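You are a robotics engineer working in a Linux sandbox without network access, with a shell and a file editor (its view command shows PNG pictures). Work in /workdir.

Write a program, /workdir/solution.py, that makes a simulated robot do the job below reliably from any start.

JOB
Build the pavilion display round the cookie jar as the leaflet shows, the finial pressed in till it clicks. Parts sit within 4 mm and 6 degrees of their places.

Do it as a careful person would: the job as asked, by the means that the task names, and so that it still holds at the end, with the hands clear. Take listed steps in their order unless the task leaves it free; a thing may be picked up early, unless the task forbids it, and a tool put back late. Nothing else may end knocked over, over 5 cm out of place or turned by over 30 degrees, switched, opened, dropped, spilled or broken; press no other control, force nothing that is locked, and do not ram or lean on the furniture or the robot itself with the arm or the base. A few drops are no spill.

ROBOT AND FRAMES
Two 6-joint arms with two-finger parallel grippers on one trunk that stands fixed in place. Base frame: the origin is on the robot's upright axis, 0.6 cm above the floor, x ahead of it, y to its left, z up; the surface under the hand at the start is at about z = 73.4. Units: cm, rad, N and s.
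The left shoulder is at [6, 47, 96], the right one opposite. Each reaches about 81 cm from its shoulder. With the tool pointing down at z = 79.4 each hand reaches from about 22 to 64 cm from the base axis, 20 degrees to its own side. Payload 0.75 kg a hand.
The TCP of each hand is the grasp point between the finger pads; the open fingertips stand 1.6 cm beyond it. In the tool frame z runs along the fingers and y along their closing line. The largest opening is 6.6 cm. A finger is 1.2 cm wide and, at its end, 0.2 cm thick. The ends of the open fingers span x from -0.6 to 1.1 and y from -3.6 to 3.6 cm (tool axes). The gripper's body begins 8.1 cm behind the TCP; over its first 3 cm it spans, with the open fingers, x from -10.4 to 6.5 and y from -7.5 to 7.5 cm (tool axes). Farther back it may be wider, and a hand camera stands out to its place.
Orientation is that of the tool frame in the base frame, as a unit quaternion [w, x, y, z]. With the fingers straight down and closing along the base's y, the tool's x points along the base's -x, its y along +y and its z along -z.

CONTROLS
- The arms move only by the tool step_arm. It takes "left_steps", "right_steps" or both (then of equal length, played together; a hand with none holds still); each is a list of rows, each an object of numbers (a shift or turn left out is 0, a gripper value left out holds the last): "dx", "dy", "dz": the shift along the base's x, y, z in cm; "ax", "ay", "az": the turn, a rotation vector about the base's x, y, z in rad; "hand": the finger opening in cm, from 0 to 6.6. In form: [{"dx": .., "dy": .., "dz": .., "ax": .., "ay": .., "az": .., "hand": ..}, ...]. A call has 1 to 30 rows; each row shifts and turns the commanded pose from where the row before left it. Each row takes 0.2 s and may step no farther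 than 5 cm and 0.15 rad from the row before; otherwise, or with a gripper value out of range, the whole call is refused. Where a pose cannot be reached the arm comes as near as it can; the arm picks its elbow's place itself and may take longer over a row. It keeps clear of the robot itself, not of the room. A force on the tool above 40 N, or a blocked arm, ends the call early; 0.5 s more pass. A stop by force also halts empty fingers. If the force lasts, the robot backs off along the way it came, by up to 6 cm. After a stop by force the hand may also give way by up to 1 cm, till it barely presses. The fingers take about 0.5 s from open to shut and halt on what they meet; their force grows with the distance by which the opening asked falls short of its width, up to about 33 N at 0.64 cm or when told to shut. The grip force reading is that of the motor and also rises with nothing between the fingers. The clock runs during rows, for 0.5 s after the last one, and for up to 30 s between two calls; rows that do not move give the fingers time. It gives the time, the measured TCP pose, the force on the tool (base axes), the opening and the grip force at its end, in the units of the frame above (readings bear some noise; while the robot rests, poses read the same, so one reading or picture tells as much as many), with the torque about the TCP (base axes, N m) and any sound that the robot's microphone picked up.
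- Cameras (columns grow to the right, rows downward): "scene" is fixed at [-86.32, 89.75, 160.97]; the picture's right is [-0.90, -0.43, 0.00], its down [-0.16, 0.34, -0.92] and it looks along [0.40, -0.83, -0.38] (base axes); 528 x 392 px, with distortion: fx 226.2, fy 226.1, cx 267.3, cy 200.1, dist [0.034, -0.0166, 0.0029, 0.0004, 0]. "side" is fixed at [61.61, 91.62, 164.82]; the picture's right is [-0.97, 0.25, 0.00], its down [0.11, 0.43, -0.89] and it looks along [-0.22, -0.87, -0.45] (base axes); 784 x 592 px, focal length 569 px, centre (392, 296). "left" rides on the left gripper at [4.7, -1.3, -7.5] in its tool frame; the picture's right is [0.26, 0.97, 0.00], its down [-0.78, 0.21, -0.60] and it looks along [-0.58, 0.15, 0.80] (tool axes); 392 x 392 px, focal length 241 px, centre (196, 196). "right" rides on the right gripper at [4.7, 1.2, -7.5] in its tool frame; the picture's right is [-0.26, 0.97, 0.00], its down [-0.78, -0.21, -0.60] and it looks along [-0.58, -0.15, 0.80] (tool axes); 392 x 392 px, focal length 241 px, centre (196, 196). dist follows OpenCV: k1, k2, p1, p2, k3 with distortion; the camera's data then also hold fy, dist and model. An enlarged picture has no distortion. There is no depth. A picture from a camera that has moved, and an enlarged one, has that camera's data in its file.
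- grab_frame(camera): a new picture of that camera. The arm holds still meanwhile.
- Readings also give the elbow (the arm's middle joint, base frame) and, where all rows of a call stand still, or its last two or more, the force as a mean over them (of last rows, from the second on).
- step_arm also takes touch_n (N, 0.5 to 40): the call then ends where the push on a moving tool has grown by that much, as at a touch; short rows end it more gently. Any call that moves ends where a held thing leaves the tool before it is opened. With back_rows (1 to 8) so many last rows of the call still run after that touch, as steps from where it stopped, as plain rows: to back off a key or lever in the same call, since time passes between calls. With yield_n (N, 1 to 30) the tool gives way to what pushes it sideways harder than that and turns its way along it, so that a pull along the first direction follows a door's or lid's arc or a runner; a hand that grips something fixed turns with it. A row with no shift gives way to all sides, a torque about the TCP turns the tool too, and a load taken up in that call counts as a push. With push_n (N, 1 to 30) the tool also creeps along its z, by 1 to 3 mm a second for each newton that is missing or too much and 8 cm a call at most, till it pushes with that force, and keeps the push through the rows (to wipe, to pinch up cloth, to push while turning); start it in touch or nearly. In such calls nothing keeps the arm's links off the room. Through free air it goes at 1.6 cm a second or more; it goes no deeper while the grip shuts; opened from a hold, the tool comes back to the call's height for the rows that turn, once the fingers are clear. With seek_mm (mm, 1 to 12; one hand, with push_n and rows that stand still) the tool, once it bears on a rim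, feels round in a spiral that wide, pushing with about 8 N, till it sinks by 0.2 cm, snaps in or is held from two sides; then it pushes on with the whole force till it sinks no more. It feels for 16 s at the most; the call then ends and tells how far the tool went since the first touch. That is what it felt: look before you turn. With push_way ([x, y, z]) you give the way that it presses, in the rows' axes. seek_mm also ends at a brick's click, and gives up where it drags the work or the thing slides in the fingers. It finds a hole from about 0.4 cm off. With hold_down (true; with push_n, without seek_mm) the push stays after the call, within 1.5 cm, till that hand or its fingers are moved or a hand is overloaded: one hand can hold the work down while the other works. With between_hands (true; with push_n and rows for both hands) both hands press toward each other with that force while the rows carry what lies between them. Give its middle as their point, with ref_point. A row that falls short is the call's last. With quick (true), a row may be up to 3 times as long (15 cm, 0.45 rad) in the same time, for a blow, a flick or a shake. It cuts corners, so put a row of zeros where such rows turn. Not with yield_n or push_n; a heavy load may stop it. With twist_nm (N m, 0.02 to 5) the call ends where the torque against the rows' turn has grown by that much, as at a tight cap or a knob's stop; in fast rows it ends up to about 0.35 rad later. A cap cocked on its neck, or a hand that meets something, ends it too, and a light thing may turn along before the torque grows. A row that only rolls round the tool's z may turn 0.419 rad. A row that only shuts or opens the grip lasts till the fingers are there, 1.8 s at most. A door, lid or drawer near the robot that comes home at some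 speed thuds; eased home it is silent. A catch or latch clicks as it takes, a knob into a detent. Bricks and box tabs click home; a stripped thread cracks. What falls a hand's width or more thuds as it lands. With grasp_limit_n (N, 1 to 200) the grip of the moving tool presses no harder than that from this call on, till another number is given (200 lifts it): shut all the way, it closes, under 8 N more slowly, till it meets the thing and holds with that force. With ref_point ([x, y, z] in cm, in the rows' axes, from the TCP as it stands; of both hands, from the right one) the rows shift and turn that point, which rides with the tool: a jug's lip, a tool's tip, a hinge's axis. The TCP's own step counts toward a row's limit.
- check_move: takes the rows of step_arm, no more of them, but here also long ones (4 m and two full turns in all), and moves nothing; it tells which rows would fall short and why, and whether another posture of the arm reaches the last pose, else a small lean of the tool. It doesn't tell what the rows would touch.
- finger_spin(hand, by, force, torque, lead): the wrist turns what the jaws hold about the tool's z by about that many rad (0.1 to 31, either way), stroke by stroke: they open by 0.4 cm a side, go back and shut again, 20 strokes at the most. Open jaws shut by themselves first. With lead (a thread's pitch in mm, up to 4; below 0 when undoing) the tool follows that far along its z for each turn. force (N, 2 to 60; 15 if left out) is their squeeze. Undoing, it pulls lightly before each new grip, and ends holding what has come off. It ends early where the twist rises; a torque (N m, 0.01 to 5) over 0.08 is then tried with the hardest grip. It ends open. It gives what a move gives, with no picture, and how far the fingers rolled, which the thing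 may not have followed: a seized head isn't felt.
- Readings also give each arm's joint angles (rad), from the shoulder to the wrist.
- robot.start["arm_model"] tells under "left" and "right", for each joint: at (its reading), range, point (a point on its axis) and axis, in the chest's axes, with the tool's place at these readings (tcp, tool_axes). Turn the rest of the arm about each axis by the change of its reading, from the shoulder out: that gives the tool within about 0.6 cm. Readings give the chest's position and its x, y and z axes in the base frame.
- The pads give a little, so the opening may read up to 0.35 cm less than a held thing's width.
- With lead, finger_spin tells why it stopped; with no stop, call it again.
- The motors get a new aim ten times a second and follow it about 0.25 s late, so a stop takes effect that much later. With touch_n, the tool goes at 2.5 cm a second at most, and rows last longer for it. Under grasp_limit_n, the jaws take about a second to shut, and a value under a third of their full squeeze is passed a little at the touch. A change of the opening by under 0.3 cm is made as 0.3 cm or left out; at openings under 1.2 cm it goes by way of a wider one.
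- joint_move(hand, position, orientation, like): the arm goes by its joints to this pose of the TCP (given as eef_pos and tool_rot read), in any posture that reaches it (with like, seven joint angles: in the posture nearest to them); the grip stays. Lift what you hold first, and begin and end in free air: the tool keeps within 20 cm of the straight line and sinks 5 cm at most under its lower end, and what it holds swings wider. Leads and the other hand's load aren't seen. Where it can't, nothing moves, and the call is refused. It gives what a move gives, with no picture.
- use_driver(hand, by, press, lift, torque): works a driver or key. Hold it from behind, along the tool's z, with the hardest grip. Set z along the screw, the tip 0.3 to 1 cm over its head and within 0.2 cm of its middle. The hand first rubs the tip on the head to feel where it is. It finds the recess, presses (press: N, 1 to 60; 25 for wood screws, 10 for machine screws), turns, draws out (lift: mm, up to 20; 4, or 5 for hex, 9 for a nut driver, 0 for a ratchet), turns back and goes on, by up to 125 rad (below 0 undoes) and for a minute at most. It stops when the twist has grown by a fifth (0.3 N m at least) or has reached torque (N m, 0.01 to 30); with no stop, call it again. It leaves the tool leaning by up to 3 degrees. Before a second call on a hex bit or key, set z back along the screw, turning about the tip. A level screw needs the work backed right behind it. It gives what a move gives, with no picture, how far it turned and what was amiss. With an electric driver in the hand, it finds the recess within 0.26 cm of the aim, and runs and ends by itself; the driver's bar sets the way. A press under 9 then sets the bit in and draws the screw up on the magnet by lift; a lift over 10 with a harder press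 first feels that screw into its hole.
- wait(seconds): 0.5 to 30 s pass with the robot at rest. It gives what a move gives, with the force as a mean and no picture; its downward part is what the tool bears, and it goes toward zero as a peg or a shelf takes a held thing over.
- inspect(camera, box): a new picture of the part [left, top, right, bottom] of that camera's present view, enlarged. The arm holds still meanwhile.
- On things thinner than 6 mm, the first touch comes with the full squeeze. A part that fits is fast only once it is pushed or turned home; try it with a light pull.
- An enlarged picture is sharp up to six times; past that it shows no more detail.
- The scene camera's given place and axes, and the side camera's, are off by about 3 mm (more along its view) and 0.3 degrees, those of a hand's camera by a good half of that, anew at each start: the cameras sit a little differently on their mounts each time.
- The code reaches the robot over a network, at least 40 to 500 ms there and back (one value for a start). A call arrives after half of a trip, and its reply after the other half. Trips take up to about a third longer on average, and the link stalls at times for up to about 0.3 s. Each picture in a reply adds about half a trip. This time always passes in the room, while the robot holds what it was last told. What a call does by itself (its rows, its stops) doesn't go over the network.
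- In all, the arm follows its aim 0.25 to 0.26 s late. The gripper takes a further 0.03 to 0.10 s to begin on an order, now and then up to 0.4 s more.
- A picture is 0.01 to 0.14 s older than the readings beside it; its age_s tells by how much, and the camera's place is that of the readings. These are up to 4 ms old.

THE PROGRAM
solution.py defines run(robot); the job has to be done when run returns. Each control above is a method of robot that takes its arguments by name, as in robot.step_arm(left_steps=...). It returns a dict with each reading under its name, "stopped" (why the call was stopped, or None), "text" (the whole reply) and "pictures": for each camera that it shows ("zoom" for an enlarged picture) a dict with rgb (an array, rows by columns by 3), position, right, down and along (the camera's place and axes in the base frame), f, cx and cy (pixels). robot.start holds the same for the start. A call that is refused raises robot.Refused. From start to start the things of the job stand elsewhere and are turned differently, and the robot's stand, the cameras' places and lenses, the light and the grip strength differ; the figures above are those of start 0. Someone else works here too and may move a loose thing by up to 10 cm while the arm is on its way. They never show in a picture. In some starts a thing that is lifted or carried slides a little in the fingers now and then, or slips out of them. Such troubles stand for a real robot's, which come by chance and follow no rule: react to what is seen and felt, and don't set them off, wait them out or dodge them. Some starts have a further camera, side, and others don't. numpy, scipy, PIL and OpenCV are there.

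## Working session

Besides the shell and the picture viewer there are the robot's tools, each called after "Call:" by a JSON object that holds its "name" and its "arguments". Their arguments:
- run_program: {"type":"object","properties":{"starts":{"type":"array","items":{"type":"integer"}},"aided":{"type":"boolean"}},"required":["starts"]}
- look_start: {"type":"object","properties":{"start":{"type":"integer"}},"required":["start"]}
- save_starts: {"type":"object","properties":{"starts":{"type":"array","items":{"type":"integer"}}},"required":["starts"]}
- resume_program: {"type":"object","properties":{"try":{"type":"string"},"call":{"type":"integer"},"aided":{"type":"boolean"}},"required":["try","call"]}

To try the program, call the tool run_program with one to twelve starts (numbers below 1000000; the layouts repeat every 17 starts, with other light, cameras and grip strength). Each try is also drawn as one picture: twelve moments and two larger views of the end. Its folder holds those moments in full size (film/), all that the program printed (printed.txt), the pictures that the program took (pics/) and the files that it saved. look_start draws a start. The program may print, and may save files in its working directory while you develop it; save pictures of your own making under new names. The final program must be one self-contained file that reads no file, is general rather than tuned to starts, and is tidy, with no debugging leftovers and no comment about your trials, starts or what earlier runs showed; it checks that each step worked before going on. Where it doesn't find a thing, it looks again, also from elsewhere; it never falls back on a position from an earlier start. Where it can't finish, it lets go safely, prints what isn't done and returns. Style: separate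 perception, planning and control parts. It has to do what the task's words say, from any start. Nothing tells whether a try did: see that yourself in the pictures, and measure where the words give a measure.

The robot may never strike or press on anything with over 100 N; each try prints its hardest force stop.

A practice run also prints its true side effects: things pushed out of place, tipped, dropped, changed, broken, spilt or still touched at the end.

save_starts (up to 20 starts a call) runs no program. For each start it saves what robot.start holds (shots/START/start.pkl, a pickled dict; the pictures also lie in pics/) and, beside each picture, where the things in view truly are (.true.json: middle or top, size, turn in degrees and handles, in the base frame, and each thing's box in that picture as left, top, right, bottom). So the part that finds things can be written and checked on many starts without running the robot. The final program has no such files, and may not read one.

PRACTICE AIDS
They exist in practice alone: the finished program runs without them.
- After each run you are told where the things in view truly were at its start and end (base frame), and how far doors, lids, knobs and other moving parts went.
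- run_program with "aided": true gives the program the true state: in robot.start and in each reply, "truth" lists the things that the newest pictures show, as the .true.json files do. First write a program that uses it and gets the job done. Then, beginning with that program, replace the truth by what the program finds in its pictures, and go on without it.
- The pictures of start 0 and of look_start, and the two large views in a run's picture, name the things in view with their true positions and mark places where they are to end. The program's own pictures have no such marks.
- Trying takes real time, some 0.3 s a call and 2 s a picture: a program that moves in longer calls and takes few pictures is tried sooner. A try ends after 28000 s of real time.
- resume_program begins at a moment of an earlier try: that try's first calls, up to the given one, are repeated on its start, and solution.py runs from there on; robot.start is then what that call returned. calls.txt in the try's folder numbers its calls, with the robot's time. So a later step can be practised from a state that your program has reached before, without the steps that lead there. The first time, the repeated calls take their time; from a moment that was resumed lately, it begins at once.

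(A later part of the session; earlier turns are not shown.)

```bash
cd /workdir; cat src/60_control.py src/65_handling.py
```

```text
# =============================================================================
# Control: moving one arm
# =============================================================================


class Setback(Exception):
    """A step did not work, and may be tried anew."""


class Arm:
    """Drives one arm, against the friction in its joints, to where the world believes it should be."""

    # How far a joint's command must lead its reading, at least, to move it up or down its range.
    # To raise the arm, the shoulder needs more lead for each centimetre of reach: its droop.
    LEAD_UP = np.radians([0.1, -0.4, 0.15, 0.12, 0.12, 0.12])
    LEAD_DOWN = np.radians([-0.1, 0.15, -0.5, -0.12, -0.12, -0.12])
    DROOPS = np.radians([0.03, 0.07])
    GREATEST_LEAD = np.radians([0.8, 4.5, 2.2, 1.3, 1.3, 1.3])
    AT_REST, HARDEST_PRESS = 0.0012, 35
    ROW_SHIFT, ROW_TURN = 4.0, 0.13

    def __init__(self, robot, world, hand):
        self.robot, self.world, self.hand = robot, world, hand
        self.signs = np.array([-1, 1, 1, -1, 1, -1]) if hand.name == "left" else np.ones(6)
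        self.clicked, self.adrift, self.droop = False, True, self.DROOPS.mean()
        self._read(robot.start)
        self.command = hand.readings

    @property
    def _reach(self):
        return norm((withdrawn(self.hand.world, HAND_LENGTH / 2)[:3, 3] - self.hand.shoulder)[:2])

    @property
    def _lead_down(self):
        return self.LEAD_DOWN - (0, self.droop * self._reach, 0, 0, 0, 0)

    def _read(self, reply):
        name = self.hand.name
        self.world.move(self.hand, np.delete(reply[name + "_joint angles"], 2) * self.signs)
        self.hand.opening = reply[name + "_width"]
        self.force = np.array(reply[name + "_contact_force"])
        self.clicked |= any(sound in reply["text"] for sound in ("click", "snap"))

    def _call(self, control, **arguments):
        try:
            reply = control(**arguments)
        except self.robot.Refused as refusal:
            raise Setback(f"the {self.hand.name} arm refused a move") from refusal
        self._read(reply)
        return reply

    def anchor(self):
        """Sets the command anew, so that it is known exactly. Only for use in free air."""
        q = self.hand.readings + (self.LEAD_UP + self._lead_down) / 2
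        T = forward(self.hand.shoulder, q)
        self._call(self.robot.joint_move, hand=self.hand.name, position=T[:3, 3].tolist(),
                   orientation=np.roll(Rotation.from_matrix(T[:3, :3]).as_quat(), 1).tolist(),
                   like=np.insert(q * self.signs, 2, 0).tolist())
        self.command, self.adrift = q, False

    def _send(self, commands, opening=None, **options):
        """Plays one row for each of the joint commands."""
        poses = [forward(self.hand.shoulder, q) for q in [self.command, *commands]]
        rows = [dict(zip(("dx", "dy", "dz", "ax", "ay", "az"), twist_to(A, B).tolist()))
                for A, B in zip(poses, poses[1:])]
        if opening is not None:
            rows[0]["hand"] = float(np.clip(opening, 0, WIDEST))
        reply = self._call(self.robot.step_arm, **{self.hand.name + "_steps": rows}, **options)
        if reply["stopped"] or "out of reach" in reply["text"]:
            self.command, self.adrift = self.hand.readings, True
            raise Setback(f"the {self.hand.name} arm stopped short")
        self.command = commands[-1]

    def grip(self, opening):
        if abs(opening - self.hand.opening) > 0.3:
            self._send([self.command] * 2, opening)

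    def release(self, opening):
        self.relax()
        self.grip(opening)

    def relax(self):
        """Stops pressing on whatever the tool bears on."""
        readings = self.hand.readings
        self._ramp(readings + np.clip(self.command - readings, self._lead_down, self.LEAD_UP))

    def _ramp(self, *commands):
        """Plays rows that lead through each of these joint commands."""
        self._send(np.vstack([np.linspace(a, b, 2 + int(np.abs(b - a).max() / 0.03))[1:]
                              for a, b in zip((self.command, *commands), commands)]))

    def follow(self, path, pace=1.0, **options):
        """Moves along a dense path of joints, easing in and out."""
        path = np.array(path) - self.hand.offsets
        path += np.linspace(1, 0, len(path))[:, None] * (self.command - path[0])
        poses = [forward(self.hand.shoulder, q) for q in path]
        steps = np.array([twist_to(A, B) for A, B in zip(poses, poses[1:])])
        rows = np.r_[0, np.cumsum(np.max([norm(steps[:, :3]) / self.ROW_SHIFT, norm(steps[:, 3:]) / self.ROW_TURN,
                                          np.abs(np.diff(path, axis=0)).max(1) / self.ROW_TURN], axis=0))] / pace
        for share in np.array_split(np.linspace(0, rows[-1], 1000), int(rows[-1] / 25) + 1):
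            speed = np.convolve(np.ones(int(np.ptp(share)) + 1), np.ones(3))
            marks = share[0] + np.ptp(share) * np.cumsum(np.r_[speed, 0]) / speed.sum()
            self._send(np.transpose([np.interp(marks, rows, joint) for joint in path.T]), **options)
        self.adrift |= (np.abs(self.command - self.hand.readings) > self.GREATEST_LEAD).any()

    def _error(self, target):
        error = self.hand.posture(target) - self.hand.joints
        if not np.abs(error).max() < 0.6:
            raise Setback(f"the {self.hand.name} arm cannot reach")
        return error

    def step_to(self, target):
        """One short move toward a pose of the tool."""
        hand, error = self.hand, self._error(target)
        lead, lift = self.command - hand.readings, hand.readings[1]
        lead = np.where(error > self.AT_REST, np.maximum(lead, self.LEAD_UP), lead)
        lead = np.where(error < -self.AT_REST, np.minimum(lead, self._lead_down), lead)
        self._ramp(hand.readings + lead, hand.readings + lead + error)
        if hand.readings[1] < lift - 3 * self.AT_REST:
            droop = np.clip((hand.readings[1] - self.command[1]) / self._reach, *self.DROOPS)
            self.droop += 0.25 * (droop - self.droop)

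    def settle(self, target, points, play):
        """Steps till points that ride on the tool are, sideways, within the play of their places at target."""
        for _ in range(8):
            off = apply(self.hand.tool.world, points) - apply(target, points)
            if norm(off[:, :2]).max() < play and np.abs(off[:, 2]).max() < 0.3:
                return True
            self.step_to(target)
        return False

    def glide(self, target, step, push=7.0):
        """Moves straight to a pose in short steps, unless something pushes back harder than push.

        It gives the distance that is left.
        """
        start = self.hand.tool.world
        left = length = norm((target - start)[:3, 3])
        way = unit((target - start)[:3, 3])
        friction = 5 + 8 * norm(way[:2])
        for _ in range(int(length / step + push / 3) + 8):
            if left < 0.1 + 0.1 * step:
                break
            self.step_to(twisted(target, twist_to(target, start) * beyond(left, step) / length))
            before, left = left, (target - self.hand.tool.world)[:3, 3] @ way
            if -self.force @ way > friction + push and before - left < 0.6 * min(before, step):
                self.relax()
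                break
        return left

    def press(self, depth):
        """Presses straight down, ever harder but no deeper than this, till something clicks; tells whether it did."""
        start = self.hand.tool.world
        for _ in range(40):
            sunk = (start - self.hand.tool.world)[2, 3]
            if self.clicked or sunk > depth or norm(self.force) > self.HARDEST_PRESS:
                break
            self._ramp(self.command + self._error(shifted(start, -(sunk + 0.25) * UP)))
        self.relax()
        return self.clicked


# =============================================================================
# Control: looking about, and picking up, setting down and drawing along the parts
# =============================================================================


class Handler:
    """Carries out planned moves and strokes with both arms, and checks each by sight and touch."""

    JUST_GRIPPED = spread((0.2, 0.04, 0.2), (0.012, 0.04, 0.012))
    # Where to aim, try after try, from where a seat seems to be: x is along the line of sight.
    PROBES = 0.17 * np.array([0 * X, 0 * X, X, -X, Y, -Y])

    def __init__(self, robot, world):
        self.world, self.vision = world, Vision(robot, world)
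        self.arms = {hand: Arm(robot, world, hand) for hand in world.hands}

    # ---- Getting about

    def travel(self, hand, goal):
        """Takes a hand to a posture, if there is a clear route; tells whether there was."""
        arm, path = self.arms[hand], route(self.world, hand, goal) if in_range(hand, goal, 0.8) else None
        if path is not None:
            arm.follow(path, 0.6 if self.world.held_by(hand) else 1.0)
            if arm.adrift:
                arm.anchor()
        return path is not None

    def park(self, hand):
        """Draws an arm back; the other one makes way if it has to."""
        return (np.abs(PARKED - hand.joints).max() < 0.1 or self.travel(hand, PARKED)
                or self.travel(self.world.other(hand), PARKED) and self.travel(hand, PARKED))

    def reach(self, hand, goal):
        """Takes a hand to a posture, with the other arm out of its way."""
        self.park(self.world.other(hand))
        if not self.travel(hand, goal):
            raise Setback(f"the {hand.name} arm has no clear way")

    def recover(self):
        """Notes what has left the fingers, and frees an arm that was stopped."""
        for hand, arm in self.arms.items():
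            with suppress(Setback):
                if arm.adrift:
                    arm.follow(straight(hand, hand.joints, 5 * UP), 0.3)
            with suppress(Setback):
                if arm.adrift:
                    arm.anchor()
            if self.world.held_by(hand) and hand.opening < 0.35:
                self.world.lose(self.world.held_by(hand))

    # ---- Looking

    def wake(self):
        """Raises both arms from where they start, and parks them."""
        for hand, arm in self.arms.items():
            arm.anchor()
            arm.follow(straight(hand, hand.joints, max(self.world.level + TALLEST + 4 - hand.world[2, 3], 1) * UP))
        for hand, arm in self.arms.items():
            arm.follow(np.linspace(hand.joints, PARKED, 30))

    def look(self, hand, spot, elevation=1.35):
        """Looks at a spot on the table from high up, if the hand can."""
        posture = lookout(self.world, hand, spot, elevation)
        if posture is not None:
            self.reach(hand, posture)
            self.arms[hand].grip(WIDEST)
            self.vision.review(self.vision.shoot(hand))

    def survey(self):
        for hand in self.world.hands[::-1]:
            for spot, elevation in BEATS[hand.name]:
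                self.look(hand, spot, elevation)

    def search(self, part):
        """Looks from one place after another till a lost thing is found."""
        for hand, spot in search_spots(self.world, part):
            if not part.known:
                self.look(hand, spot)

    def confirm(self, hand, part):
        """Makes sure that a part ahead of a hand is still where the hand is going."""
        before = part.world
        seen = self.vision.review(self.vision.shoot(hand))
        change = twist_to(before, part.world)
        missed = [link for link in part.chain() if isinstance(link, Part) and link not in seen]
        if part in missed and part.known:
            self.world.lose(missed[-1])
        if part in missed or norm(change[:3]) > 2 or norm(change[3:]) > 0.3:
            raise Setback(f"the {part.kind.name} is not where it was")

    def post_watcher(self, move):
        """Brings the free hand's camera to where it sees a move's end from the side; None if it cannot."""
        watcher = self.world.other(move.hand)
        for posture in watching_postures(self.world, move):
            self.arms[watcher].grip(WIDEST)
            if self.travel(watcher, posture):
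                self.vision.review(self.vision.shoot(watcher))
                return watcher
        return None

    def pictures(self, move, watcher):
        pictures = [self.vision.shoot(move.hand)]
        if watcher:
            pictures.insert(0, self.vision.zoom(watcher, scene_of(self.world, move), 1))
        return pictures

    def measure(self, move, watcher):
        """Looks at a held part and at its seat, with its own hand's camera and the watcher's."""
        seen = self.vision.watch(move.part, move.base, self.pictures(move, watcher))
        if move.part not in seen:
            raise Setback(f"the {move.part.kind.name} does not show in the fingers")
        if watcher and len(seen) == 1:
            self.world.lose(move.base)
            raise Setback(f"the {move.base.kind.name} is not where it was")

    # ---- Moving parts

    def carry(self, move):
        """Makes a move. A part that cannot be set down as planned is put back."""
        part = move.part
        back = last = move._replace(base=part.parent, place=part.local)
        self.take(move)
        for leg in (move, move, back, back):
            try:
                self.lift(last)
                last = leg
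                self.lay_down(leg) if leg.base is self.world.table else self.seat(leg)
                break
            except Setback:
                self.recover()
                if part.parent is not move.hand.tool:
                    raise
        else:
            self.abandon(move)
        if last is back:
            raise Setback(f"the {part.kind.name} could not be set down where it should go")

    def take(self, move):
        """Brings the fingers round a part and shuts them."""
        hand, part, arm, kind = move.hand, move.part, self.arms[move.hand], move.part.kind

        def tool(back):
            return withdrawn(part.world @ move.grasp, back)

        self.reach(hand, hand.posture(tool(standoff(kind))))
        arm.grip(move.opening)
        for back in (standoff(kind) - 2, 0):
            self.confirm(hand, part)
            arm.settle(tool((tool(0) - hand.tool.world)[:3, 3] @ tool(0)[:3, 2]), [FINGERTIP], 0.3)
            if arm.glide(tool(back), 0.9) > 0.45:
                raise Setback(f"the fingers met something on the way to the {kind.name}")
        arm.settle(tool(0), [FINGERTIP], 0.15)
        arm.grip(0)
        if abs(hand.opening - move.width) > 0.5:
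            arm.grip(move.opening)
            raise Setback(f"the fingers missed the {kind.name}")
        slip = twist_to(pose(), inverse(hand.tool.world) @ tool(0)) * (1, 0, 1, 0, 1, 0)
        self.world.put(part, hand.tool, hand.tool.world @ twisted(pose(), slip) @ inverse(move.grasp), self.JUST_GRIPPED)
        arm.clicked = False

    def lift(self, move):
        """Raises a held part clear of a move's end, if it is there."""
        off = misfit(self.world, move)
        if norm(off[:, :2]).min() < 3:
            rise = beyond(entry_depth(self.world, move) + 1.3, off[:, 2].min())
            self.arms[move.hand].glide(shifted(move.hand.tool.world, rise * UP), 0.7, 15)

    def lay_down(self, move):
        world, hand, part, arm = self.world, move.hand, move.part, self.arms[move.hand]
        self.vision.watch(part, None, self.pictures(move, None))
        self.reach(hand, hand.posture(holding(world, move, HOVER)))
        self.vision.watch(part, None, self.pictures(move, None))
        arm.glide(holding(world, move, 0.6), 0.9)
        if not self.lower(move):
            raise Setback(f"something lies under the {part.kind.name}")
        arm.release(move.opening)
        world.put_on_table(part, part.kind.resting(part.world, world.level), 0.3, 0.1)
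        arm.glide(withdrawn(hand.tool.world, standoff(part.kind)), 1.7, 15)
        self.confirm(hand, part)

    def seat(self, move):
        """Brings a held part over its seat, first above all that stands there, and works it in."""
        world, hand, part = self.world, move.hand, move.part
        high, low = hover_heights(world, move)
        self.vision.watch(part, None, self.pictures(move, None))
        self.reach(hand, hand.posture(holding(world, move, high)))
        before = move.base.world
        watcher = self.post_watcher(move)
        if not move.base.known or norm(twist_to(before, move.base.world) * (1, 1, 1, 8, 8, 8)) > 3:
            raise Setback(f"the {move.base.kind.name} is not where it was")
        self.arms[hand].glide(holding(world, move, low), 2.5)
        sight = heading(part.middle - (watcher or hand).camera.world[:3, 3])
        for aside in self.PROBES @ rot_z(sight).T:
            self.measure(move, watcher)
            if self.insert(move, watcher, aside):
                return self.let_go(move, watcher)
            self.lift(move)
        raise Setback(f"the {part.kind.name} would not go in")

    def insert(self, move, watcher, aside):
        """Lines a held part up just over its seat, starts it in, and takes it home if it has entered."""
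        world, arm, part, kind = self.world, self.arms[move.hand], move.part, move.part.kind

        def aim(height):
            return shifted(holding(world, move, kind.lead + height), aside)

        arm.settle(aim(max(misfit(world, move)[:, 2].mean() - kind.lead, 1)), apply(part.local, kind.mates), 0.4)
        arm.glide(aim(0.6), 1.2)
        self.measure(move, watcher)
        arm.settle(aim(0.35), apply(part.local, kind.mates), kind.play)
        arm.glide(aim(-0.45), 0.3, 4)
        self.measure(move, watcher)
        off = misfit(world, move)
        if norm(off[:, :2]).max() > 0.5 or off[:, 2].max() > kind.lead - 0.15:
            return False
        if kind is FINIAL:
            return arm.press(off[:, 2].mean() + 1.2)
        return self.lower(move)

    def lower(self, move):
        """Lowers a held part till it bears; tells whether that is at its place."""
        self.arms[move.hand].glide(holding(self.world, move, -0.25), 0.5, 4)
        return misfit(self.world, move)[:, 2].mean() < 0.35

    def let_go(self, move, watcher):
        """Opens the fingers, draws them back, and checks that the part sits in its seat."""
        world, hand, part, arm = self.world, move.hand, move.part, self.arms[move.hand]
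        arm.release(move.opening)
        world.put(part, move.base, destination(world, move), Vision.UNSETTLED)
        clicked = part.kind is FINIAL and arm.clicked
        part.seat = move.place if clicked else None
        arm.glide(withdrawn(hand.tool.world, standoff(part.kind)), 1.7, 15)
        pictures = self.pictures(move, watcher)
        self.vision.watch(None, move.base, pictures)
        verdicts = [self.vision.track(part, picture) for picture in pictures]
        if not clicked and (False in verdicts or True not in verdicts):
            world.lose(part)
            raise Setback(f"the {part.kind.name} does not show where it was put")
        if not clicked and not fits(world, move):
            raise Setback(f"the {part.kind.name} is not home")
        world.put(part, move.base, destination(world, move), World.IN_SEAT)
        part.seat = move.place
        for picture in pictures:
            self.vision.track(part, picture)

    def abandon(self, move):
        """Lowers a held part onto whatever is below it, and lets go."""
        hand, arm = move.hand, self.arms[move.hand]
        with suppress(Setback):
            arm.glide(shifted(hand.tool.world, (self.world.level - move.part.skin[:, 2].min()) * UP), 0.5, 4)
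        self.world.lose(move.part)
        arm.release(move.opening)
        arm.glide(withdrawn(hand.tool.world, standoff(move.part.kind)), 1.7, 15)

    def draw(self, stroke):
        """Bears on a part with the shut fingertips and draws it along the table."""
        hand, part, arm = stroke.hand, stroke.part, self.arms[stroke.hand]
        self.reach(hand, hand.posture(shifted(part.world @ stroke.tools[0], 4 * UP)))
        self.confirm(hand, part)
        arm.grip(0)
        tools = part.world @ stroke.tools
        arm.settle(shifted(tools[0], 3 * UP), [FINGERTIP], 0.2)
        arm.glide(shifted(tools[0], -0.3 * UP), 0.5, 4)
        path = hand.posture(shifted(tools, (hand.tool.world - tools[0])[:3, 3]))
        part.local = shifted(part.local, stroke.shift)
        self.world.lose(part)
        arm.adrift = True
        arm.follow(path, 0.1, push_n=4, push_way=[0, 0, -1])
        self.recover()
```

```bash
cd /workdir; cat src/70_job.py src/57_seats.py src/35_world.py
```

```text
# =============================================================================
# The job
# =============================================================================


class Builder:
    """Works through the leaflet, one seat at a time."""

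    MOVES_PER_STEP, SETBACKS_PER_STEP = 16, 7

    def __init__(self, robot):
        self.world = new_world(robot.start)
        self.handler = Handler(robot, self.world)
        self.missing, self.setbacks = set(), 0

    def build(self):
        self.persist(self.take_stock)
        self.persist(self.site_plinth)
        for kind, seats in STEPS.items():
            if kind is POST:
                with suppress(Setback):
                    self.persist(self.stage_parts)
            for remaining in reversed(range(len(seats))):
                self.persist(self.fill, kind, remaining)

    def persist(self, step, *arguments):
        """Repeats a step till it says that it is done."""
        self.setbacks = 0
        for _ in range(self.MOVES_PER_STEP):
            try:
                if step(*arguments):
                    return
            except Setback:
                self.handler.recover()
                self.setbacks += 1
                if self.setbacks == self.SETBACKS_PER_STEP:
                    raise
        raise Setback("a step made no headway")

    def find_lost(self, needed):
        """Searches for the lost things; for one that was not found before, only if its kind is needed."""
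        for part in self.world.parts:
            if part.parent is None and (part not in self.missing or part.kind in needed):
                self.handler.search(part)
        self.missing = set(self.world.riders(None))
        if not self.world.plinth.known:
            raise Setback("the plinth cannot be found")

    def take_stock(self):
        self.handler.wake()
        self.handler.survey()
        self.find_lost([PLINTH])
        self.world.bounds = extent(self.world)
        return True

    def site_plinth(self):
        """Makes one move toward having the plinth within reach; tells whether no more is to be done."""
        self.find_lost([PLINTH])
        shift, in_the_way = better_site(self.world)
        if in_the_way:
            action = clearing_move(self.world, in_the_way[0], shift)
        else:
            action = plinth_stroke(self.world, shift) if shift.any() else None
        if action:
            self.perform(action)
        return action is None

    def stage_parts(self):
        """Makes one move toward having all parts where they stay within reach; tells whether no more is to be done."""
        self.find_lost([PLINTH])
        action = staging_action(self.world, self.setbacks)
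        if action:
            self.perform(action)
        return action is None

    def fill(self, kind, remaining):
        """Makes one move toward seating a kind of part; tells whether only so many of its seats remain empty."""
        if self.undone().count(kind.name) > remaining:
            self.find_lost([PLINTH, kind, HOLDER] if kind is POST else [PLINTH, kind])
            action = next_action(self.world, kind, self.setbacks)
            if action is None:
                raise Setback(f"no {kind.name} can be {'brought to its seat' if loose(self.world, kind) else 'found'}")
            self.perform(action)
        return self.undone().count(kind.name) <= remaining

    def perform(self, action):
        (self.handler.carry if isinstance(action, Move) else self.handler.draw)(action)

    def stand_back(self):
        for hand in self.world.hands:
            try:
                self.handler.park(hand)
            except Setback:
                self.handler.recover()

    def undone(self):
        return [kind.name for kind, seats in STEPS.items() for seat in seats if not filled(self.world, seat)]


def run(robot):
    builder = Builder(robot)
    try:
        builder.build()
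        print("The pavilion is built, and the finial has clicked in.")
    except Setback as setback:
        print(f"Stopped, because {setback}. Not in place: {', '.join(builder.undone())}.")
    builder.stand_back()
def far_first(world, seats):
    places = (world.plinth.world @ seats)[:, :3, 3]
    return seats[np.argsort(-np.min([norm(places - hand.shoulder) for hand in world.hands], 0))]


def seated(world, part):
    return part.parent is world.plinth and part.seat is not None


def loose(world, kind):
    return [part for part in world.of_kind(kind) if part.known and not seated(world, part)]


def filled(world, seat):
    return any(seated(world, part) and norm((part.seat - seat)[:3, 3]) < 0.5 for part in world.parts)


def bearers(world, move):
    return [part for part in world.riders(move.base) if seated(world, part) and part.kind is BEARERS.get(move.part.kind)]


def destination(world, move):
    """Where a move's part goes, given how far the parts that take it are off their own seats."""
    T, under = move.base.world @ move.place, bearers(world, move)
    if not under:
        return T
    mates = apply(T, move.part.kind.mates)
    takers = [min(under, key=lambda part: norm(part.middle - mate)) for mate in mates]
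    offs = np.array([apply(part.world @ inverse(move.base.world @ part.seat), mate) - mate
                     for part, mate in zip(takers, mates)])
    arms = mates - mates.mean(0)
    return twisted(T, np.r_[offs.mean(0), np.cross(arms, offs).sum(0) * UP / max((arms ** 2).sum(), 1)])


def misfit(world, move):
    """How far each mate of a move's part is from its place."""
    return apply(move.part.world, move.part.kind.mates) - apply(destination(world, move), move.part.kind.mates)


def fits(world, move):
    """Whether a move's part lies at its destination."""
    T = destination(world, move)
    off = twist_to(T, move.part.kind.nearest_copy(move.part.world, T))
    return norm(off[:3]) < 0.35 and norm(off[3:]) < 0.08


def holding(world, move, height):
    """The pose of the tool that holds a move's part at a height over its destination."""
    return shifted(destination(world, move), height * UP) @ inverse(move.part.local)


def entry_depth(world, move):
    return 0 if move.base is world.table else move.part.kind.lead


def hover_heights(world, move):
    """Heights over its seat at which a part clears all on the base, and the seat alone."""
    kind = move.part.kind
    above_all = world.shape_of(move.base).high[2] + 1 - apply(move.place, kind.corners)[:, 2].min()
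    heights = np.arange(kind.lead + HOVER, max(above_all, kind.lead + HOVER) + 0.5)
    reachable = in_range(move.hand, move.hand.posture(np.array([holding(world, move, h) for h in heights])))
    return max(heights[reachable], default=heights[0]), heights[0]


def scene_of(world, move):
    """Points round a move's part, its destination and what takes it there."""
    kind, T = move.part.kind, destination(world, move)
    near = np.vstack([part.skin for part in bearers(world, move) or [move.base]])
    near = near[cKDTree(apply(T, kind.mates)).query(near)[0] < 7]
    return np.vstack([apply(move.part.world, kind.corners), apply(T, kind.corners), near])


def watching_postures(world, move):
    """Yields postures for the free arm from which it sees a move's part go in, the best first."""
    hand, kind, T = move.hand, move.part.kind, destination(world, move)
    tool = T @ inverse(move.part.local)
    postures = hand.posture(np.array([tool, hand.tool.world, withdrawn(tool, standoff(kind))]))
    busy = [body for q in postures if np.isfinite(q).all() for body in arm_bodies(hand.shoulder, q, move.opening)]
    points = apply(T, np.vstack([some(kind.skin, 24), np.repeat(kind.mates + kind.lead * UP, 12 // len(kind.mates), 0)]))
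    for distance, elevation in ((28, 0.35), (36, 0.55), (45, 0.75)):
        posture = viewpoint(world, world.other(hand), points, distance, elevation, 4, busy,
                            [move.part, *bearers(world, move)], heading(tool[:3, 1]) if kind is FINIAL else None)
        if posture is not None:
            yield posture


# Stretches of the table that each hand looks over: a spot, and how steeply the camera looks down on it.
BEATS = {"right": [((42, -30), 1.35), ((42, -58), 1.35), ((86, -52), 0.75), ((84, -28), 0.75),
                   ((62, -40), 1.35), ((62, -14), 1.35), ((38, -5), 1.35)],
         "left": [((45, -15), 1.0), ((40, 5), 1.35), ((62, 8), 1.35), ((62, 28), 1.35), ((38, 28), 1.35)]}


def lookout(world, hand, spot, elevation=1.35):
    """A posture, above all that may stand on the table, from which a hand's camera sees a spot on it; or None."""
    busy = arm_bodies(world.other(hand).shoulder, PARKED, WIDEST)
    return viewpoint(world, hand, np.r_[spot[:2], world.level + 1][None], 45, elevation, TALLEST, busy)


def search_spots(world, part):
    """Spots on the table at which to look for a lost thing, the likeliest first, each with the nearer hand."""
    spots = grid(np.arange(-72, 40, 22), (28, 50, 72), [0])[:, [1, 0, 2]]
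    if part.hint is not None:
        hint = part.hint * (1, 1, 0)
        spots = [hint, *(hint + 12 * rot_z(around(4)) @ X), *spots[np.argsort(norm(spots - hint))]]
    return [(min(world.hands, key=lambda hand: norm(spot - hand.shoulder)), spot) for spot in spots]


# =============================================================================
# Perception: one Kalman filter over the arms' errors and the places of all things
# =============================================================================


class Frame:
    """An estimated pose, which may ride on another frame."""

    def __init__(self, local=np.eye(4), parent=None):
        self.local, self.parent = local, parent

    @property
    def world(self):
        return self.local if self.parent is None else self.parent.world @ self.local

    def chain(self):
        return [self] + (self.parent.chain() if self.parent else [])

    def twists(self, point):
        """The twist about a point that each of the frame's six states makes, one to a column."""
        axes = self.parent.world[:3, :3] if self.parent else np.eye(3)
        twists = block_diag(axes, axes)
        twists[:3, 3:] = np.cross(axes.T, point - self.world[:3, 3]).T
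        return twists

    def nudge(self, change):
        self.local = twisted(self.local, change)


class Hand(Frame):
    """The end of an arm. Its states are the offsets of the joints from their readings.

    The tool frame takes up the small error that changes with posture and load.
    """

    def __init__(self, name, shoulder, mount):
        super().__init__()
        self.name, self.shoulder = name, shoulder
        self.readings, self.offsets, self.opening = np.zeros(6), np.zeros(6), WIDEST
        self.tool = Frame(parent=self)
        self.camera = Frame(mount, self.tool)

    @property
    def joints(self):
        return self.readings + self.offsets

    def twists(self, point):
        return joint_twists(self.shoulder, self.joints, point)

    def nudge(self, change):
        self.offsets = self.offsets + change
        self.local = forward(self.shoulder, self.joints)

    def posture(self, tool):
        return backward(self.shoulder, tool @ inverse(self.tool.local))

    def bodies(self):
        """The arm's pieces as (shape, pose), its camera first."""
        return arm_bodies(self.shoulder, self.joints, self.opening)[:4] + finger_bodies(self.tool.world, self.opening)


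class Part(Frame):
    """A thing on the table, in a seat of another thing, or in a hand.

    With no parent it is lost; its hint is then where it was last seen or glimpsed, if anywhere.
    """

    def __init__(self, kind):
        super().__init__()
        self.kind, self.seat, self.hint = kind, None, None

    @property
    def known(self):
        return not isinstance(self.chain()[-1], Part)

    @property
    def middle(self):
        return apply(self.world, self.kind.middle)

    @property
    def skin(self):
        return apply(self.world, self.kind.skin)


class World:
    """What is believed about the hands and the things, with the covariance of all of it."""

    JOINT_OFFSETS = spread(0.015, 0.04)
    POSTURE_ERROR = spread(0.12, 0.0035)
    READING_ERROR = spread(0.02, 0.0006)
    MOUNT_ERROR = spread(0.2, 0.004)
    SHAPE_ERROR = spread(0.015, 0.0015)
    ON_TABLE = spread(0.015, 0.0015)
    IN_SEAT = spread((0.05, 0.05, 0.02), (0.004, 0.004, 0.01))

    def __init__(self, hands, table_height):
        self.hands, self.table = hands, Frame(pose(table_height * UP))
        self.parts, self.bounds = [Part(kind) for kind in KIT], None
        priors = {self.table: spread((0, 0, 1.5), 0), **{part: self.IN_SEAT for part in self.parts}}
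        for hand in hands:
            priors.update({hand: self.JOINT_OFFSETS, hand.tool: self.POSTURE_ERROR, hand.camera: self.MOUNT_ERROR})
        self.rows = {frame: slice(6 * k, 6 * k + 6) for k, frame in enumerate(priors)}
        self.cov = block_diag(*priors.values())
        self.plinth, self.holder = self.of_kind(PLINTH)[0], self.of_kind(HOLDER)[0]
        for post, seat in zip(self.of_kind(POST), HOLDER_SEATS):
            post.parent, post.local, post.seat = self.holder, seat, seat

    @property
    def level(self):
        return self.table.local[2, 3]

    def of_kind(self, kind):
        return [part for part in self.parts if part.kind is kind]

    def riders(self, frame):
        return [part for part in self.parts if part.parent is frame]

    def held_by(self, hand):
        return next(iter(self.riders(hand.tool)), None)

    def other(self, hand):
        return self.hands[hand is self.hands[0]]

    def empty_seats(self, kind):
        """The seats, each (base, pose in it), that are free for a kind of part."""
        seats = [(self.plinth, seat) for seat in STEPS.get(kind, ())]
        seats += [(self.holder, seat) for seat in HOLDER_SEATS if kind is POST]
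        return [(base, seat) for base, seat in seats if base.known and not any(
            part.kind is kind and norm((seat - part.local)[:3, 3]) < 1 for part in self.riders(base))]

    def shape_of(self, part):
        """The shape of a part with all that rides on it."""
        riders = [(rider.kind, rider.local) for rider in self.riders(part)]
        return Group([(part.kind, pose())] + riders) if riders else part.kind

    def things(self, skip=()):
        """All that is known to stand round the arms, as (shape, pose)."""
        deck = DECK, pose(np.mean([hand.shoulder for hand in self.hands], 0))
        return [(part.kind, part.world) for part in self.parts if part.known and part not in skip] + [deck]

    def move(self, hand, readings):
        """Takes in new joint readings; the posture's error is partly a new one."""
        kept, rows = np.exp(-norm(readings - hand.readings) / 1.2), self.rows[hand.tool]
        hand.readings = readings
        hand.nudge(np.zeros(6))
        hand.tool.local = twisted(pose(), kept * twist_to(pose(), hand.tool.local))
        self.cov[rows] *= kept
        self.cov[:, rows] *= kept
        self.cov[rows, rows] += (1 - kept ** 2) * self.POSTURE_ERROR

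    def loosen(self, frame, cov):
        self.cov[self.rows[frame], self.rows[frame]] += cov

    def put(self, part, parent, T, cov):
        """Starts a part's estimate afresh, riding on a parent."""
        part.parent, part.local, part.seat = parent, inverse(parent.world) @ T, None
        self.cov[self.rows[part]] = self.cov[:, self.rows[part]] = 0
        self.loosen(part, cov)

    def put_on_table(self, part, T, shift, turn):
        self.put(part, self.table, T, self.ON_TABLE + spread((shift, shift, 0), (0, 0, turn)))

    def lose(self, part):
        part.hint, part.local, part.parent = part.middle, part.world, None

    def jacobian(self, frame, base, point, axes=np.eye(3)):
        """The twist of a frame against a base, about a point and in these axes, for each state."""
        J = np.zeros((6, len(self.cov)))
        for sign, end in ((1, frame), (-1, base)):
            for link in end.chain():
                J[:, self.rows[link]] += sign * link.twists(point)
        return block_diag(axes.T, axes.T) @ J

    def seen_from(self, frame, camera):
        """A frame's pose in a camera's frame, with its Jacobian and its covariance."""
        J = self.jacobian(frame, camera, frame.world[:3, 3], camera.world[:3, :3])
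        return inverse(camera.world) @ frame.world, J, J @ self.cov @ J.T

    def learn(self, frame, camera, fit):
        """Takes in a fit of a frame's shape in a camera's picture. Its size there tells its distance only roughly."""
        depth = np.r_[0.05 * fit.pose[:3, 3] / fit.shape.radius, 0, 0, 0]
        temper = inverse(np.eye(6) + fit.information @ (self.SHAPE_ERROR + np.outer(depth, depth)))
        information, pull = temper @ fit.information, temper @ fit.pull
        change = np.zeros(len(self.cov))
        for _ in range(4):
            T, J, cov = self.seen_from(frame, camera)
            gain = self.cov @ J.T @ inverse(np.eye(6) + information @ cov)
            step = gain @ (pull - information @ (twist_to(fit.pose, T) - J @ change)) - change
            change += step
            for link, rows in self.rows.items():
                link.nudge(step[rows])
            if norm(J @ step) < 0.2:
                break
        self.cov -= gain @ information @ (J @ self.cov)
        self.cov = (self.cov + self.cov.T) / 2
```

```bash
cd /workdir; cat src/50_space.py src/55_moves.py
```

```text
# =============================================================================
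# Planning: postures, clearances, routes and viewpoints
# =============================================================================

PARKED = np.array([0, -0.65, 2.0, 0, 1.6, 0])
LOWEST_JOINTS = np.array([-1.9, -1.2, 0.58, -2.6, 0.3, -2.85])
HIGHEST_JOINTS = np.array([1.9, 1.195, 2.8, 2.6, 2.1, 2.85])
JOINT_RESERVE = np.array([0.5, 0.025, 0.2, 0.4, 0.08, 0.17])
TRAVEL_GAP, ARM_GAP, TALLEST = 2.5, 3.5, 32
SIDESTEPS = np.vstack([np.zeros(3), *(rot_z(around(8)) @ step for step in ((1.5, 0, 3), (4, 0, 2)))])


def in_range(hand, q, reserve=0):
    """Whether postures keep within the joints' working range, widened by a share of their reserve."""
    readings, spare = q - hand.offsets, reserve * JOINT_RESERVE
    return ((readings > LOWEST_JOINTS - spare) & (readings < HIGHEST_JOINTS + spare)).all(-1)


def strain(hand, q):
    """How awkward postures are: infinite out of reach, near a limit or near a straight wrist."""
    _, lift, elbow, forearm, pitch, roll = np.moveaxis(q, -1, 0)
    cost = ((beyond(1.15, elbow) / 0.35) ** 2 + (beyond(elbow, 2.4) / 0.3) ** 2 + (beyond(lift, 1.05) / 0.1) ** 2
            + (beyond(0.7, pitch) / 0.3) ** 2 + (beyond(pitch, 1.85) / 0.2) ** 2 + 0.15 * forearm ** 2 + 0.1 * roll ** 2)
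    return np.where(in_range(hand, q), cost, np.inf)


def cheapest(costs, surcharge, most):
    """The index of the least cost once a slow surcharge is added, or None; it tries at most so many."""
    best, least = None, np.inf
    for k in np.argsort(costs)[:most]:
        if costs[k] >= least:
            break
        total = costs[k] + surcharge(k)
        if total < least:
            best, least = k, total
    return best


class Room:
    """The table and the bodies, each (shape, pose), that an arm has to keep clear of."""

    def __init__(self, level, things, arm=()):
        self.level = level
        self.clouds = [(apply(T, shape.skin), extra) for bodies, extra in ((things, 0), (arm, ARM_GAP))
                       for shape, T in bodies]
        self.lows = np.array([points.min(0) - extra for points, extra in self.clouds]).reshape(-1, 3)
        self.highs = np.array([points.max(0) + extra for points, extra in self.clouds]).reshape(-1, 3)

    def gap(self, bodies, most=TRAVEL_GAP):
        """The least distance of these bodies from the room, capped at most."""
        lowest = min(apply(T, shape.corners)[:, 2].min() for shape, T in bodies)
        return self.gap_to_things(bodies, min(most, lowest - self.level))

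    def gap_to_things(self, bodies, most):
        for shape, T in bodies:
            corners = apply(T, shape.corners)
            near = ((self.lows < corners.max(0) + most) & (self.highs > corners.min(0) - most)).all(1)
            for points, extra in itertools.compress(self.clouds, near):
                most = shape.gap((points - T[:3, 3]) @ T[:3, :3], most + extra) - extra
        return most


def straight(hand, q, shift):
    """Joints that carry the tool along a line from the posture q, drawn in or tilted where they must be."""
    T = shifted(forward(hand.shoulder, q), np.linspace(0 * shift, shift, int(norm(shift) / 1.5) + 2))
    wrist = withdrawn(T, HAND_LENGTH)[:, :3, 3] - hand.shoulder
    path = backward(hand.shoulder, shifted(T, -unit(wrist) * beyond(norm(wrist), max(58.5, norm(wrist[0])))[:, None]))
    path[:, 4] = np.minimum(path[:, 4], max(q[4], HIGHEST_JOINTS[4] + hand.offsets[4]))
    return path


def route(world, hand, goal):
    """A clear path of joints up, across and down to the goal, as low as may be; None if there is none."""
    load = world.held_by(hand)
    room = Room(world.level, world.things([load]), world.other(hand).bodies())

    def bodies(q):
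        arm = arm_bodies(hand.shoulder, q, hand.opening)
        return arm + ([(load.kind, arm[0][1] @ load.local)] if load else [])

    def clear(path, needed):
        return in_range(hand, path, 1).all() and all(room.gap(bodies(q)) >= needed for q in some(path, len(path)))

    def rise(path, height):
        lowest = min(apply(T, shape.corners)[:, 2].min() for shape, T in bodies(path[-1]))
        return np.vstack([path, straight(hand, path[-1], beyond(world.level + height, lowest) * UP)[1:]])

    def way_out(q):
        """A short step aside, or none, from where the arm can rise straight up."""
        steps = [straight(hand, q, shift) for shift in SIDESTEPS]
        margins = np.minimum((1.0, 0.6, least), room.gap(bodies(q)) - 0.2)
        return next((step for margin in margins for step in steps if clear(rise(step, 20)[1:], margin)), steps[0])

    least = min(room.gap(bodies(q), 0.45) for q in (hand.joints, goal)) - 0.2
    out, back = way_out(hand.joints), way_out(goal)
    unseen = [apply(part.kind.rests[0], world.shape_of(part).corners)[:, 2].max() for part in world.riders(None)]
    for by in ([], [PARKED]):
        for height in np.arange(max([5 if load else 12] + [top + TRAVEL_GAP for top in unseen]), 46, 4):
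            up, down = rise(out, height), rise(back, height)[::-1]
            stops = [up[-1], *by, down[0]]
            across = np.vstack([np.linspace(a, b, int(np.abs(b - a) @ (30, 30, 22, 10, 12, 6)) + 2)
                                for a, b in zip(stops, stops[1:])])
            if clear(across[2:-2], 0.9 * TRAVEL_GAP) and clear(np.vstack([up, down]), least):
                return np.vstack([up, across, down])
    return None


def viewpoint(world, hand, points, distance, elevation, floor, busy, subjects=(), across=None):
    """A posture from which a hand's camera has a clear view of points on the subjects, or None.

    It stays above the floor and clear of the busy arm's bodies and, where it can, looks square to the heading across.
    """
    tries = grid(around(24), elevation + np.array([-0.15, 0, 0.2, 0.45]),
                 distance * np.array([0.8, 1, 1.25, 1.6, 2.0]), around(8))
    eyes = pose(points.mean(0), rot_z(tries[:, 0]) @ rot_y(np.pi / 2 + tries[:, 1]) @ rot_z(tries[:, 3]))
    eyes = withdrawn(eyes, tries[:, 2])
    tools = eyes @ inverse(hand.camera.local @ pose(R=rot_x(0.33)))
    q = backward(hand.shoulder, tools)
    costs = (0.4 * strain(hand, q) + 3 * np.abs(tries[:, 1] - elevation) + 2.5 * np.abs(np.log(tries[:, 2] / distance))
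             + 0.15 * np.nan_to_num(norm(q - hand.joints)))
    lowest = (tools[:, 2, :3] @ np.vstack([GRIPPER.corners, loft((1.6, 1, 3.6))]).T).min(1) + tools[:, 2, 3]
    costs[lowest < world.level + floor] = np.inf
    if across is not None:
        costs += 1.5 * np.cos(tries[:, 0] - across) ** 2
    room, blockers = Room(world.level, world.things(), busy), world.things(subjects) + list(busy)

    def surcharge(k):
        if room.gap(arm_bodies(hand.shoulder, q[k], WIDEST), 3) < 3:
            return np.inf
        return 5 * hidden_by(blockers, points, eyes[k, :3, 3], 0).mean()

    best = cheapest(costs, surcharge, 300)
    return None if best is None else q[best]


# =============================================================================
# Planning: which hand takes which part how, and where it puts it
# =============================================================================

# grasp: the tool in the part's frame. width: of the part there. place: where the part goes, in the
# frame of base. cost: of this move and of all that must follow it.
Move = namedtuple("Move", "cost hand part grasp width opening base place")
# The shut fingertips bear on a part and draw it along by shift. tools: the tool's poses, in the part's frame.
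Stroke = namedtuple("Stroke", "hand part tools shift")

RELAY_COST, OPENING_SPARE, HOVER = 3.0, 2.2, 3.0


def standoff(kind):
    """How far back along the tool the fingers are well clear of a part."""
    return 9.5 if kind is POST else 5.0


def grasps(kind, T):
    """Poses of the tool in the frame of a part that lies at T, with their widths and costs."""
    up, found = T[2, :3], []
    floor = (kind.corners @ up).min() + 0.27
    for rank, grip in enumerate(kind.grips):
        for y, lean in itertools.product(grip.lines, 0.15 * np.arange(-8, 9)):
            if abs(y @ up) < 0.4 and abs(lean) <= grip.lean:
                z = rot(y * lean) @ unit((up @ y) * y - up)
                tip = grip.point + grip.depth * z
                tip -= z * beyond(floor + 0.5 * abs(np.sin(lean)), tip @ up) / np.cos(lean)
                found.append((pose(tip, np.c_[np.cross(y, z), y, z]) @ pose(-FINGERTIP), grip.width, 0.8 * (rank > 0)))
    return [np.array(column) for column in zip(*found)]


def tool_costs(hand, tools):
    lean = angle_between(tools[..., :3, 2], -UP)
    return np.where(lean < 1.65, strain(hand, backward(hand.shoulder, tools)) + 1.2 * lean ** 2, np.inf)


def crowding(room, hand, kind, place, grasp, width):
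    """The cost of the gripper's nearness to things while it is round a part at a place, and as it leaves."""
    tool, opening = place @ grasp, min(width + OPENING_SPARE, WIDEST)
    q = backward(hand.shoulder, np.array([tool, withdrawn(tool, 2.5), withdrawn(tool, standoff(kind)),
                                          shifted(tool, (kind.lead + HOVER) * UP)]))
    if np.isinf(strain(hand, q)).any():
        return np.inf
    at, near, *away = (arm_bodies(hand.shoulder, joints, opening) for joints in [*q[:2], *straight(hand, q[2], 12 * UP)[::3]])
    if Room(room.level, [(kind, place)]).gap(at) < 0.15:
        return np.inf
    gap = room.gap_to_things(at + near, 1.2)
    if gap > 0.25:
        gap = room.gap_to_things(sum(away, []), gap + 0.4) - 0.4
    return 3 * (1.2 - gap) ** 2 if gap > 0.25 else np.inf


def present(world, part):
    """The scene round a part, each thing as (shape, pose), as it is now."""
    return world.things([part])


def foreseen(world, part):
    """The scene round a part as it will be when the leaflet comes to that part."""
    earlier = list(itertools.takewhile(lambda kind: kind is not part.kind, STEPS))
    built = [(kind, world.plinth.world @ seat) for kind in earlier for seat in STEPS[kind]]
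    return built + world.things([part] + [other for other in world.parts if other.kind in earlier])


def footprints(things):
    return cKDTree(np.vstack([apply(T, shape.skin)[:, :2] for shape, T in things]))


def extent(world):
    """The edges, each (outward normal, offset), of the stretch of table that the known things stand on."""
    points = np.vstack([part.skin for part in world.riders(world.table)])
    return ConvexHull(points[points[:, 2] < world.level + 1, :2]).equations


def free_places(world, part, things):
    """Poses on the table, among the things, where a part could lie as it lies now; and their costs."""
    kind = part.kind
    lying_now = kind.resting(part.world, world.level)
    lying_now = shifted(lying_now, -apply(lying_now, kind.middle) * (1, 1, 0))
    tries = grid(np.arange(22, 70, 3), np.arange(-81, 60, 3), [0], around(16))
    tries = tries[(tries[:, :2] @ world.bounds[:, :2].T + world.bounds[:, 2] < -1).all(1)]
    places = pose(tries[:, :3], rot_z(tries[:, 3])) @ lying_now
    outline = (places[:, None] @ pose(np.vstack([some(kind.corners, 16), some(kind.skin, 16)])))[..., :2, 3]
    space = footprints(things).query(outline, distance_upper_bound=4)[0].min(1)
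    return places[space > 1.8], 0.4 * beyond(4, space[space > 1.8])


class Journey:
    """The cheapest way to bring a part to one of some goals, setting it down up to twice on the way.

    Its table holds a cost for each scene, hand, place and grasp. Places that look alike share a station.
    The last leg is made in the last scene, the others in the first.
    Crowding is slow to work out, so it is added only for entries that the cheapest way uses.
    A whim above zero varies the choice of grasp, for when the usual one has failed.
    """

    START, GOAL = 0, 1

    def __init__(self, world, part, base, goals, scenes, whim=0):
        self.world, self.part, kind = world, part, part.kind
        scenes = [scene(world, part) for scene in scenes]
        self.rooms = [Room(world.level, things) for things in scenes]
        self.grasps, self.widths, extra = grasps(kind, part.world)
        extra = extra + min(whim, 3) * np.random.default_rng(whim).random(len(extra))
        alike = kind.turns[part.world[2, :3] @ kind.turns[:, :3, :3] @ part.world[2, :3] > 0.98]
        stations = [(None, part.world @ alike, 0), (base, goals, 0)]
        stations += [(rack, rack.world @ seat @ kind.turns, 1)
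                     for rack, seat in world.empty_seats(kind) if rack is world.holder]
        if part.parent is world.table:
            stations += [(world.table, [T], cost) for T, cost in zip(*free_places(world, part, sum(scenes, [])))]
        self.bases, places, costs = zip(*stations)
        self.places = np.concatenate(places)
        self.station = np.repeat(np.arange(len(places)), [len(p) for p in places])
        table = np.array([tool_costs(hand, self.places[:, None] @ self.grasps) for hand in world.hands])
        table += np.array(costs)[self.station, None] + np.where(self.station == self.GOAL, 1.5, 0.5)[:, None] * extra
        self.table = np.array([table] * len(scenes), np.float32)

    def first_move(self):
        checked = set()
        for _ in range(1500):
            cost, entries = self._cheapest()
            if np.isinf(cost):
                break
            if checked.issuperset(entries):
                return self._move(cost, *entries[:2])
            for scene, hand, place, grasp in set(entries) - checked:
                self.table[scene, hand, place, grasp] += crowding(
                    self.rooms[scene], self.world.hands[hand], self.part.kind,
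                    self.places[place], self.grasps[grasp], self.widths[grasp])
            checked.update(entries)
        return None

    def _cheapest(self):
        """The least cost, and the table's entries for each picking up and setting down."""
        firsts = np.flatnonzero(np.diff(self.station, prepend=-1))
        onward, legs, costs = np.where(self.station == self.GOAL, 0, np.inf).astype(np.float32), [], []
        for scene in (len(self.rooms) - 1, 0, 0):
            setting = self.table[scene] + onward[:, None]
            picking = self.table[scene] + setting.min(1, keepdims=True)
            least = np.minimum.reduceat(picking.min((0, 2)), firsts)
            onward = np.where(self.station > self.GOAL, RELAY_COST + least[self.station], np.inf)
            legs.append((scene, picking, setting))
            costs.append(least[self.START])
        station, entries = self.START, []
        for scene, picking, setting in legs[np.argmin(costs)::-1]:
            here = picking[:, self.station == station]
            hand, place, grasp = np.unravel_index(np.argmin(here), here.shape)
            end = np.argmin(setting[hand, :, grasp])
            entries += [(scene, hand, firsts[station] + place, grasp), (scene, hand, end, grasp)]
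            station = self.station[end]
        return min(costs), entries

    def _move(self, cost, picking, setting):
        (_, hand, start, grasp), end = picking, setting[2]
        turn, base = inverse(self.part.world) @ self.places[start], self.bases[self.station[end]]
        return Move(cost, self.world.hands[hand], self.part, turn @ self.grasps[grasp], self.widths[grasp],
                    min(self.widths[grasp] + OPENING_SPARE, WIDEST),
                    base, inverse(base.world) @ self.places[end] @ inverse(turn))


def move_toward(world, part, seat, whim, scenes):
    """The first move of the best way to bring a part to a seat on the plinth, or None."""
    return Journey(world, part, world.plinth, world.plinth.world @ seat @ part.kind.turns, scenes, whim).first_move()


def allot(world, kind, whim, scene):
    """Pairs the loose parts of a kind with its empty seats, the farthest first: (part, seat, first move or None)."""
    parts, seats = loose(world, kind), [seat for seat in far_first(world, STEPS[kind]) if not filled(world, seat)]
    moves = [[move_toward(world, part, seat, whim, [scene]) for part in parts] for seat in seats]
    costs = np.reshape([[move.cost if move else 50 for move in row] for row in moves], (len(seats), len(parts)))
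    urgency = 0.3 ** np.arange(len(seats))[:, None]
    return [(parts[j], seats[i], moves[i][j]) for i, j in zip(*linear_sum_assignment(urgency * costs))]


def next_action(world, kind, whim):
    """A move or a stroke toward seating a part of this kind, or None."""
    pairs = allot(world, kind, whim, present)
    return first(move for _, _, move in pairs) or first(fetching_stroke(world, part) for part, _, _ in pairs)


def staging_action(world, whim):
    """A move or a stroke for a part that the pavilion would shut off from the hands; or None."""
    for kind in list(STEPS)[2:]:
        for part, seat, late in allot(world, kind, whim, foreseen):
            early = move_toward(world, part, seat, whim, [present, foreseen])
            if early and early.base is world.table and (late is None or early.cost < late.cost - 1.5):
                return early
            stroke = None if early or late else fetching_stroke(world, part)
            if stroke:
                return stroke
    return None


def best_stroke(world, part, options):
    """The best stroke among options, each (hand, where the fingertips bear, shift, cost); or None."""
    strokes, costs, progress = [], [], np.linspace(0, 1, 8)
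    for hand, tip, shift, cost in options:
        for lean, righting, askew in grid((0.3, 0.5, 0.7, 0.8, 0.9), (0, 0.2), (-0.5, -0.25, 0, 0.25, 0.5)):
            turns = rot_z(heading(tip - hand.shoulder) + askew) @ rot_y(np.pi - lean + righting * progress)
            tools = pose(tip + np.outer(progress, shift), turns) @ pose(-FINGERTIP - 0.5 * X)
            strokes.append(Stroke(hand, part, inverse(part.world) @ tools, shift))
            costs.append(cost + tool_costs(hand, tools).max() + righting + abs(askew))
    room = Room(world.level, world.things([part]))

    def surcharge(k):
        shoulder = strokes[k].hand.shoulder
        gap = min(room.gap(arm_bodies(shoulder, q, 0)) for q in backward(shoulder, part.world @ strokes[k].tools))
        return 3 * beyond(1, gap) if gap > 0.4 else np.inf

    best = cheapest(costs, surcharge, 150)
    return None if best is None else strokes[best]


def pushed(part, point, shift):
    """The poses that a part slides through as one of its points is pushed along the table."""
    poses, step = [part.world], shift / 8
    for _ in range(8):
        lever = poses[-1][:3, :3] @ point
        turn = np.cross(lever, step) * UP / (part.kind.radius ** 2 / 4 + lever @ lever)
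        poses.append(twisted(poses[-1], np.r_[step - np.cross(turn, lever), turn]))
    return poses[1:]


def fetching_stroke(world, part):
    """A stroke on a beam's side that leaves it where a hand takes it more easily; or None."""
    if part.kind not in BEAMS:
        return None
    others, held, options = footprints(present(world, part)), grasps(part.kind, part.world)[0], []

    def remoteness(T):
        return min(min(tool_costs(hand, T @ held).min(), 5) + 0.3 * beyond(norm((T[:3, 3] - hand.shoulder)[:2]), 55)
                   for hand in world.hands)

    def space(T):
        return others.query(apply(T, some(part.kind.skin, 60))[:, :2])[0]

    for share, side, slant, length in grid((-0.7, 0, 0.7), (-1, 1), (-0.4, 0, 0.4), (3, 5, 8)):
        point, normal = share * part.kind.high[0] * X, side * np.cross(UP, part.world[:3, 0])
        shift = length * rot_z(slant) @ normal
        way = pushed(part, point, shift)
        if min(space(T).min() for T in way) > min(0.8, space(part.world).min() - 0.1):
            cost = 2 * remoteness(way[-1]) + 2 * beyond(4, space(way[-1])).mean()
            options += [(hand, apply(part.world, point) - 1.4 * normal + 0.5 * UP, shift, cost) for hand in world.hands]
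    return best_stroke(world, part, options)


def site_costs(world, sites):
    """For poses of the plinth, the cost of reaching the most awkward of its seats."""
    worst = np.zeros(len(sites))
    for kind, seats in STEPS.items():
        held, _, extra = grasps(kind, kind.rests[0] if kind is FINIAL else pose())
        for seat in seats:
            tools = sites[:, None, None] @ seat @ kind.turns[:, None] @ held
            tools = np.array([tools, shifted(tools, (kind.lead + HOVER) * UP)])
            worst = np.maximum(worst, np.min([tool_costs(hand, tools).max(0) + extra for hand in world.hands], (0, 2, 3)))
    return worst


def better_site(world):
    """A shift that brings the plinth's seats within easy reach, and the things in its way."""
    plinth, easy, bearable = world.plinth, 1.3, 4.0
    if site_costs(world, plinth.world[None])[0] < bearable:
        return np.zeros(3), []
    shifts = grid(np.arange(-18, 1, 2), np.arange(-18, 19, 2), [0])
    costs = 2 * beyond(site_costs(world, shifted(plinth.world, shifts)), easy) + 0.12 * norm(shifts)

    def in_the_way(shift):
        swept = sweep(plinth, shift)
        return [part for part in world.riders(world.table) if part is not plinth and swept.gap(part.skin, 1) < 0.8]

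    best = cheapest(costs, lambda k: sum(2 if part.kind.grips else np.inf for part in in_the_way(shifts[k])), 200)
    return (np.zeros(3), []) if best is None or not shifts[best].any() else (shifts[best], in_the_way(shifts[best]))


def sweep(part, shift):
    corners = apply(part.world, part.kind.corners)
    return Shape([Solid(np.vstack([corners, corners + shift]))], spacing=3)


def plinth_stroke(world, shift):
    """A stroke from within the plinth's recess."""
    tip = apply(world.plinth.world, 2.2 * UP) + 0.8 * unit(shift)
    return best_stroke(world, world.plinth, [(hand, tip, shift, 0) for hand in world.hands])


def clearing_move(world, part, shift):
    """A move that takes a part out of the way of the plinth's shift."""
    swept, (places, _) = sweep(world.plinth, shift), free_places(world, part, world.things([part]))
    goals = [T for T in places if swept.gap(apply(T, some(part.kind.skin, 60)), 6) > 5]
    return Journey(world, part, world.table, np.array(goals), [present]).first_move() if goals else None
```

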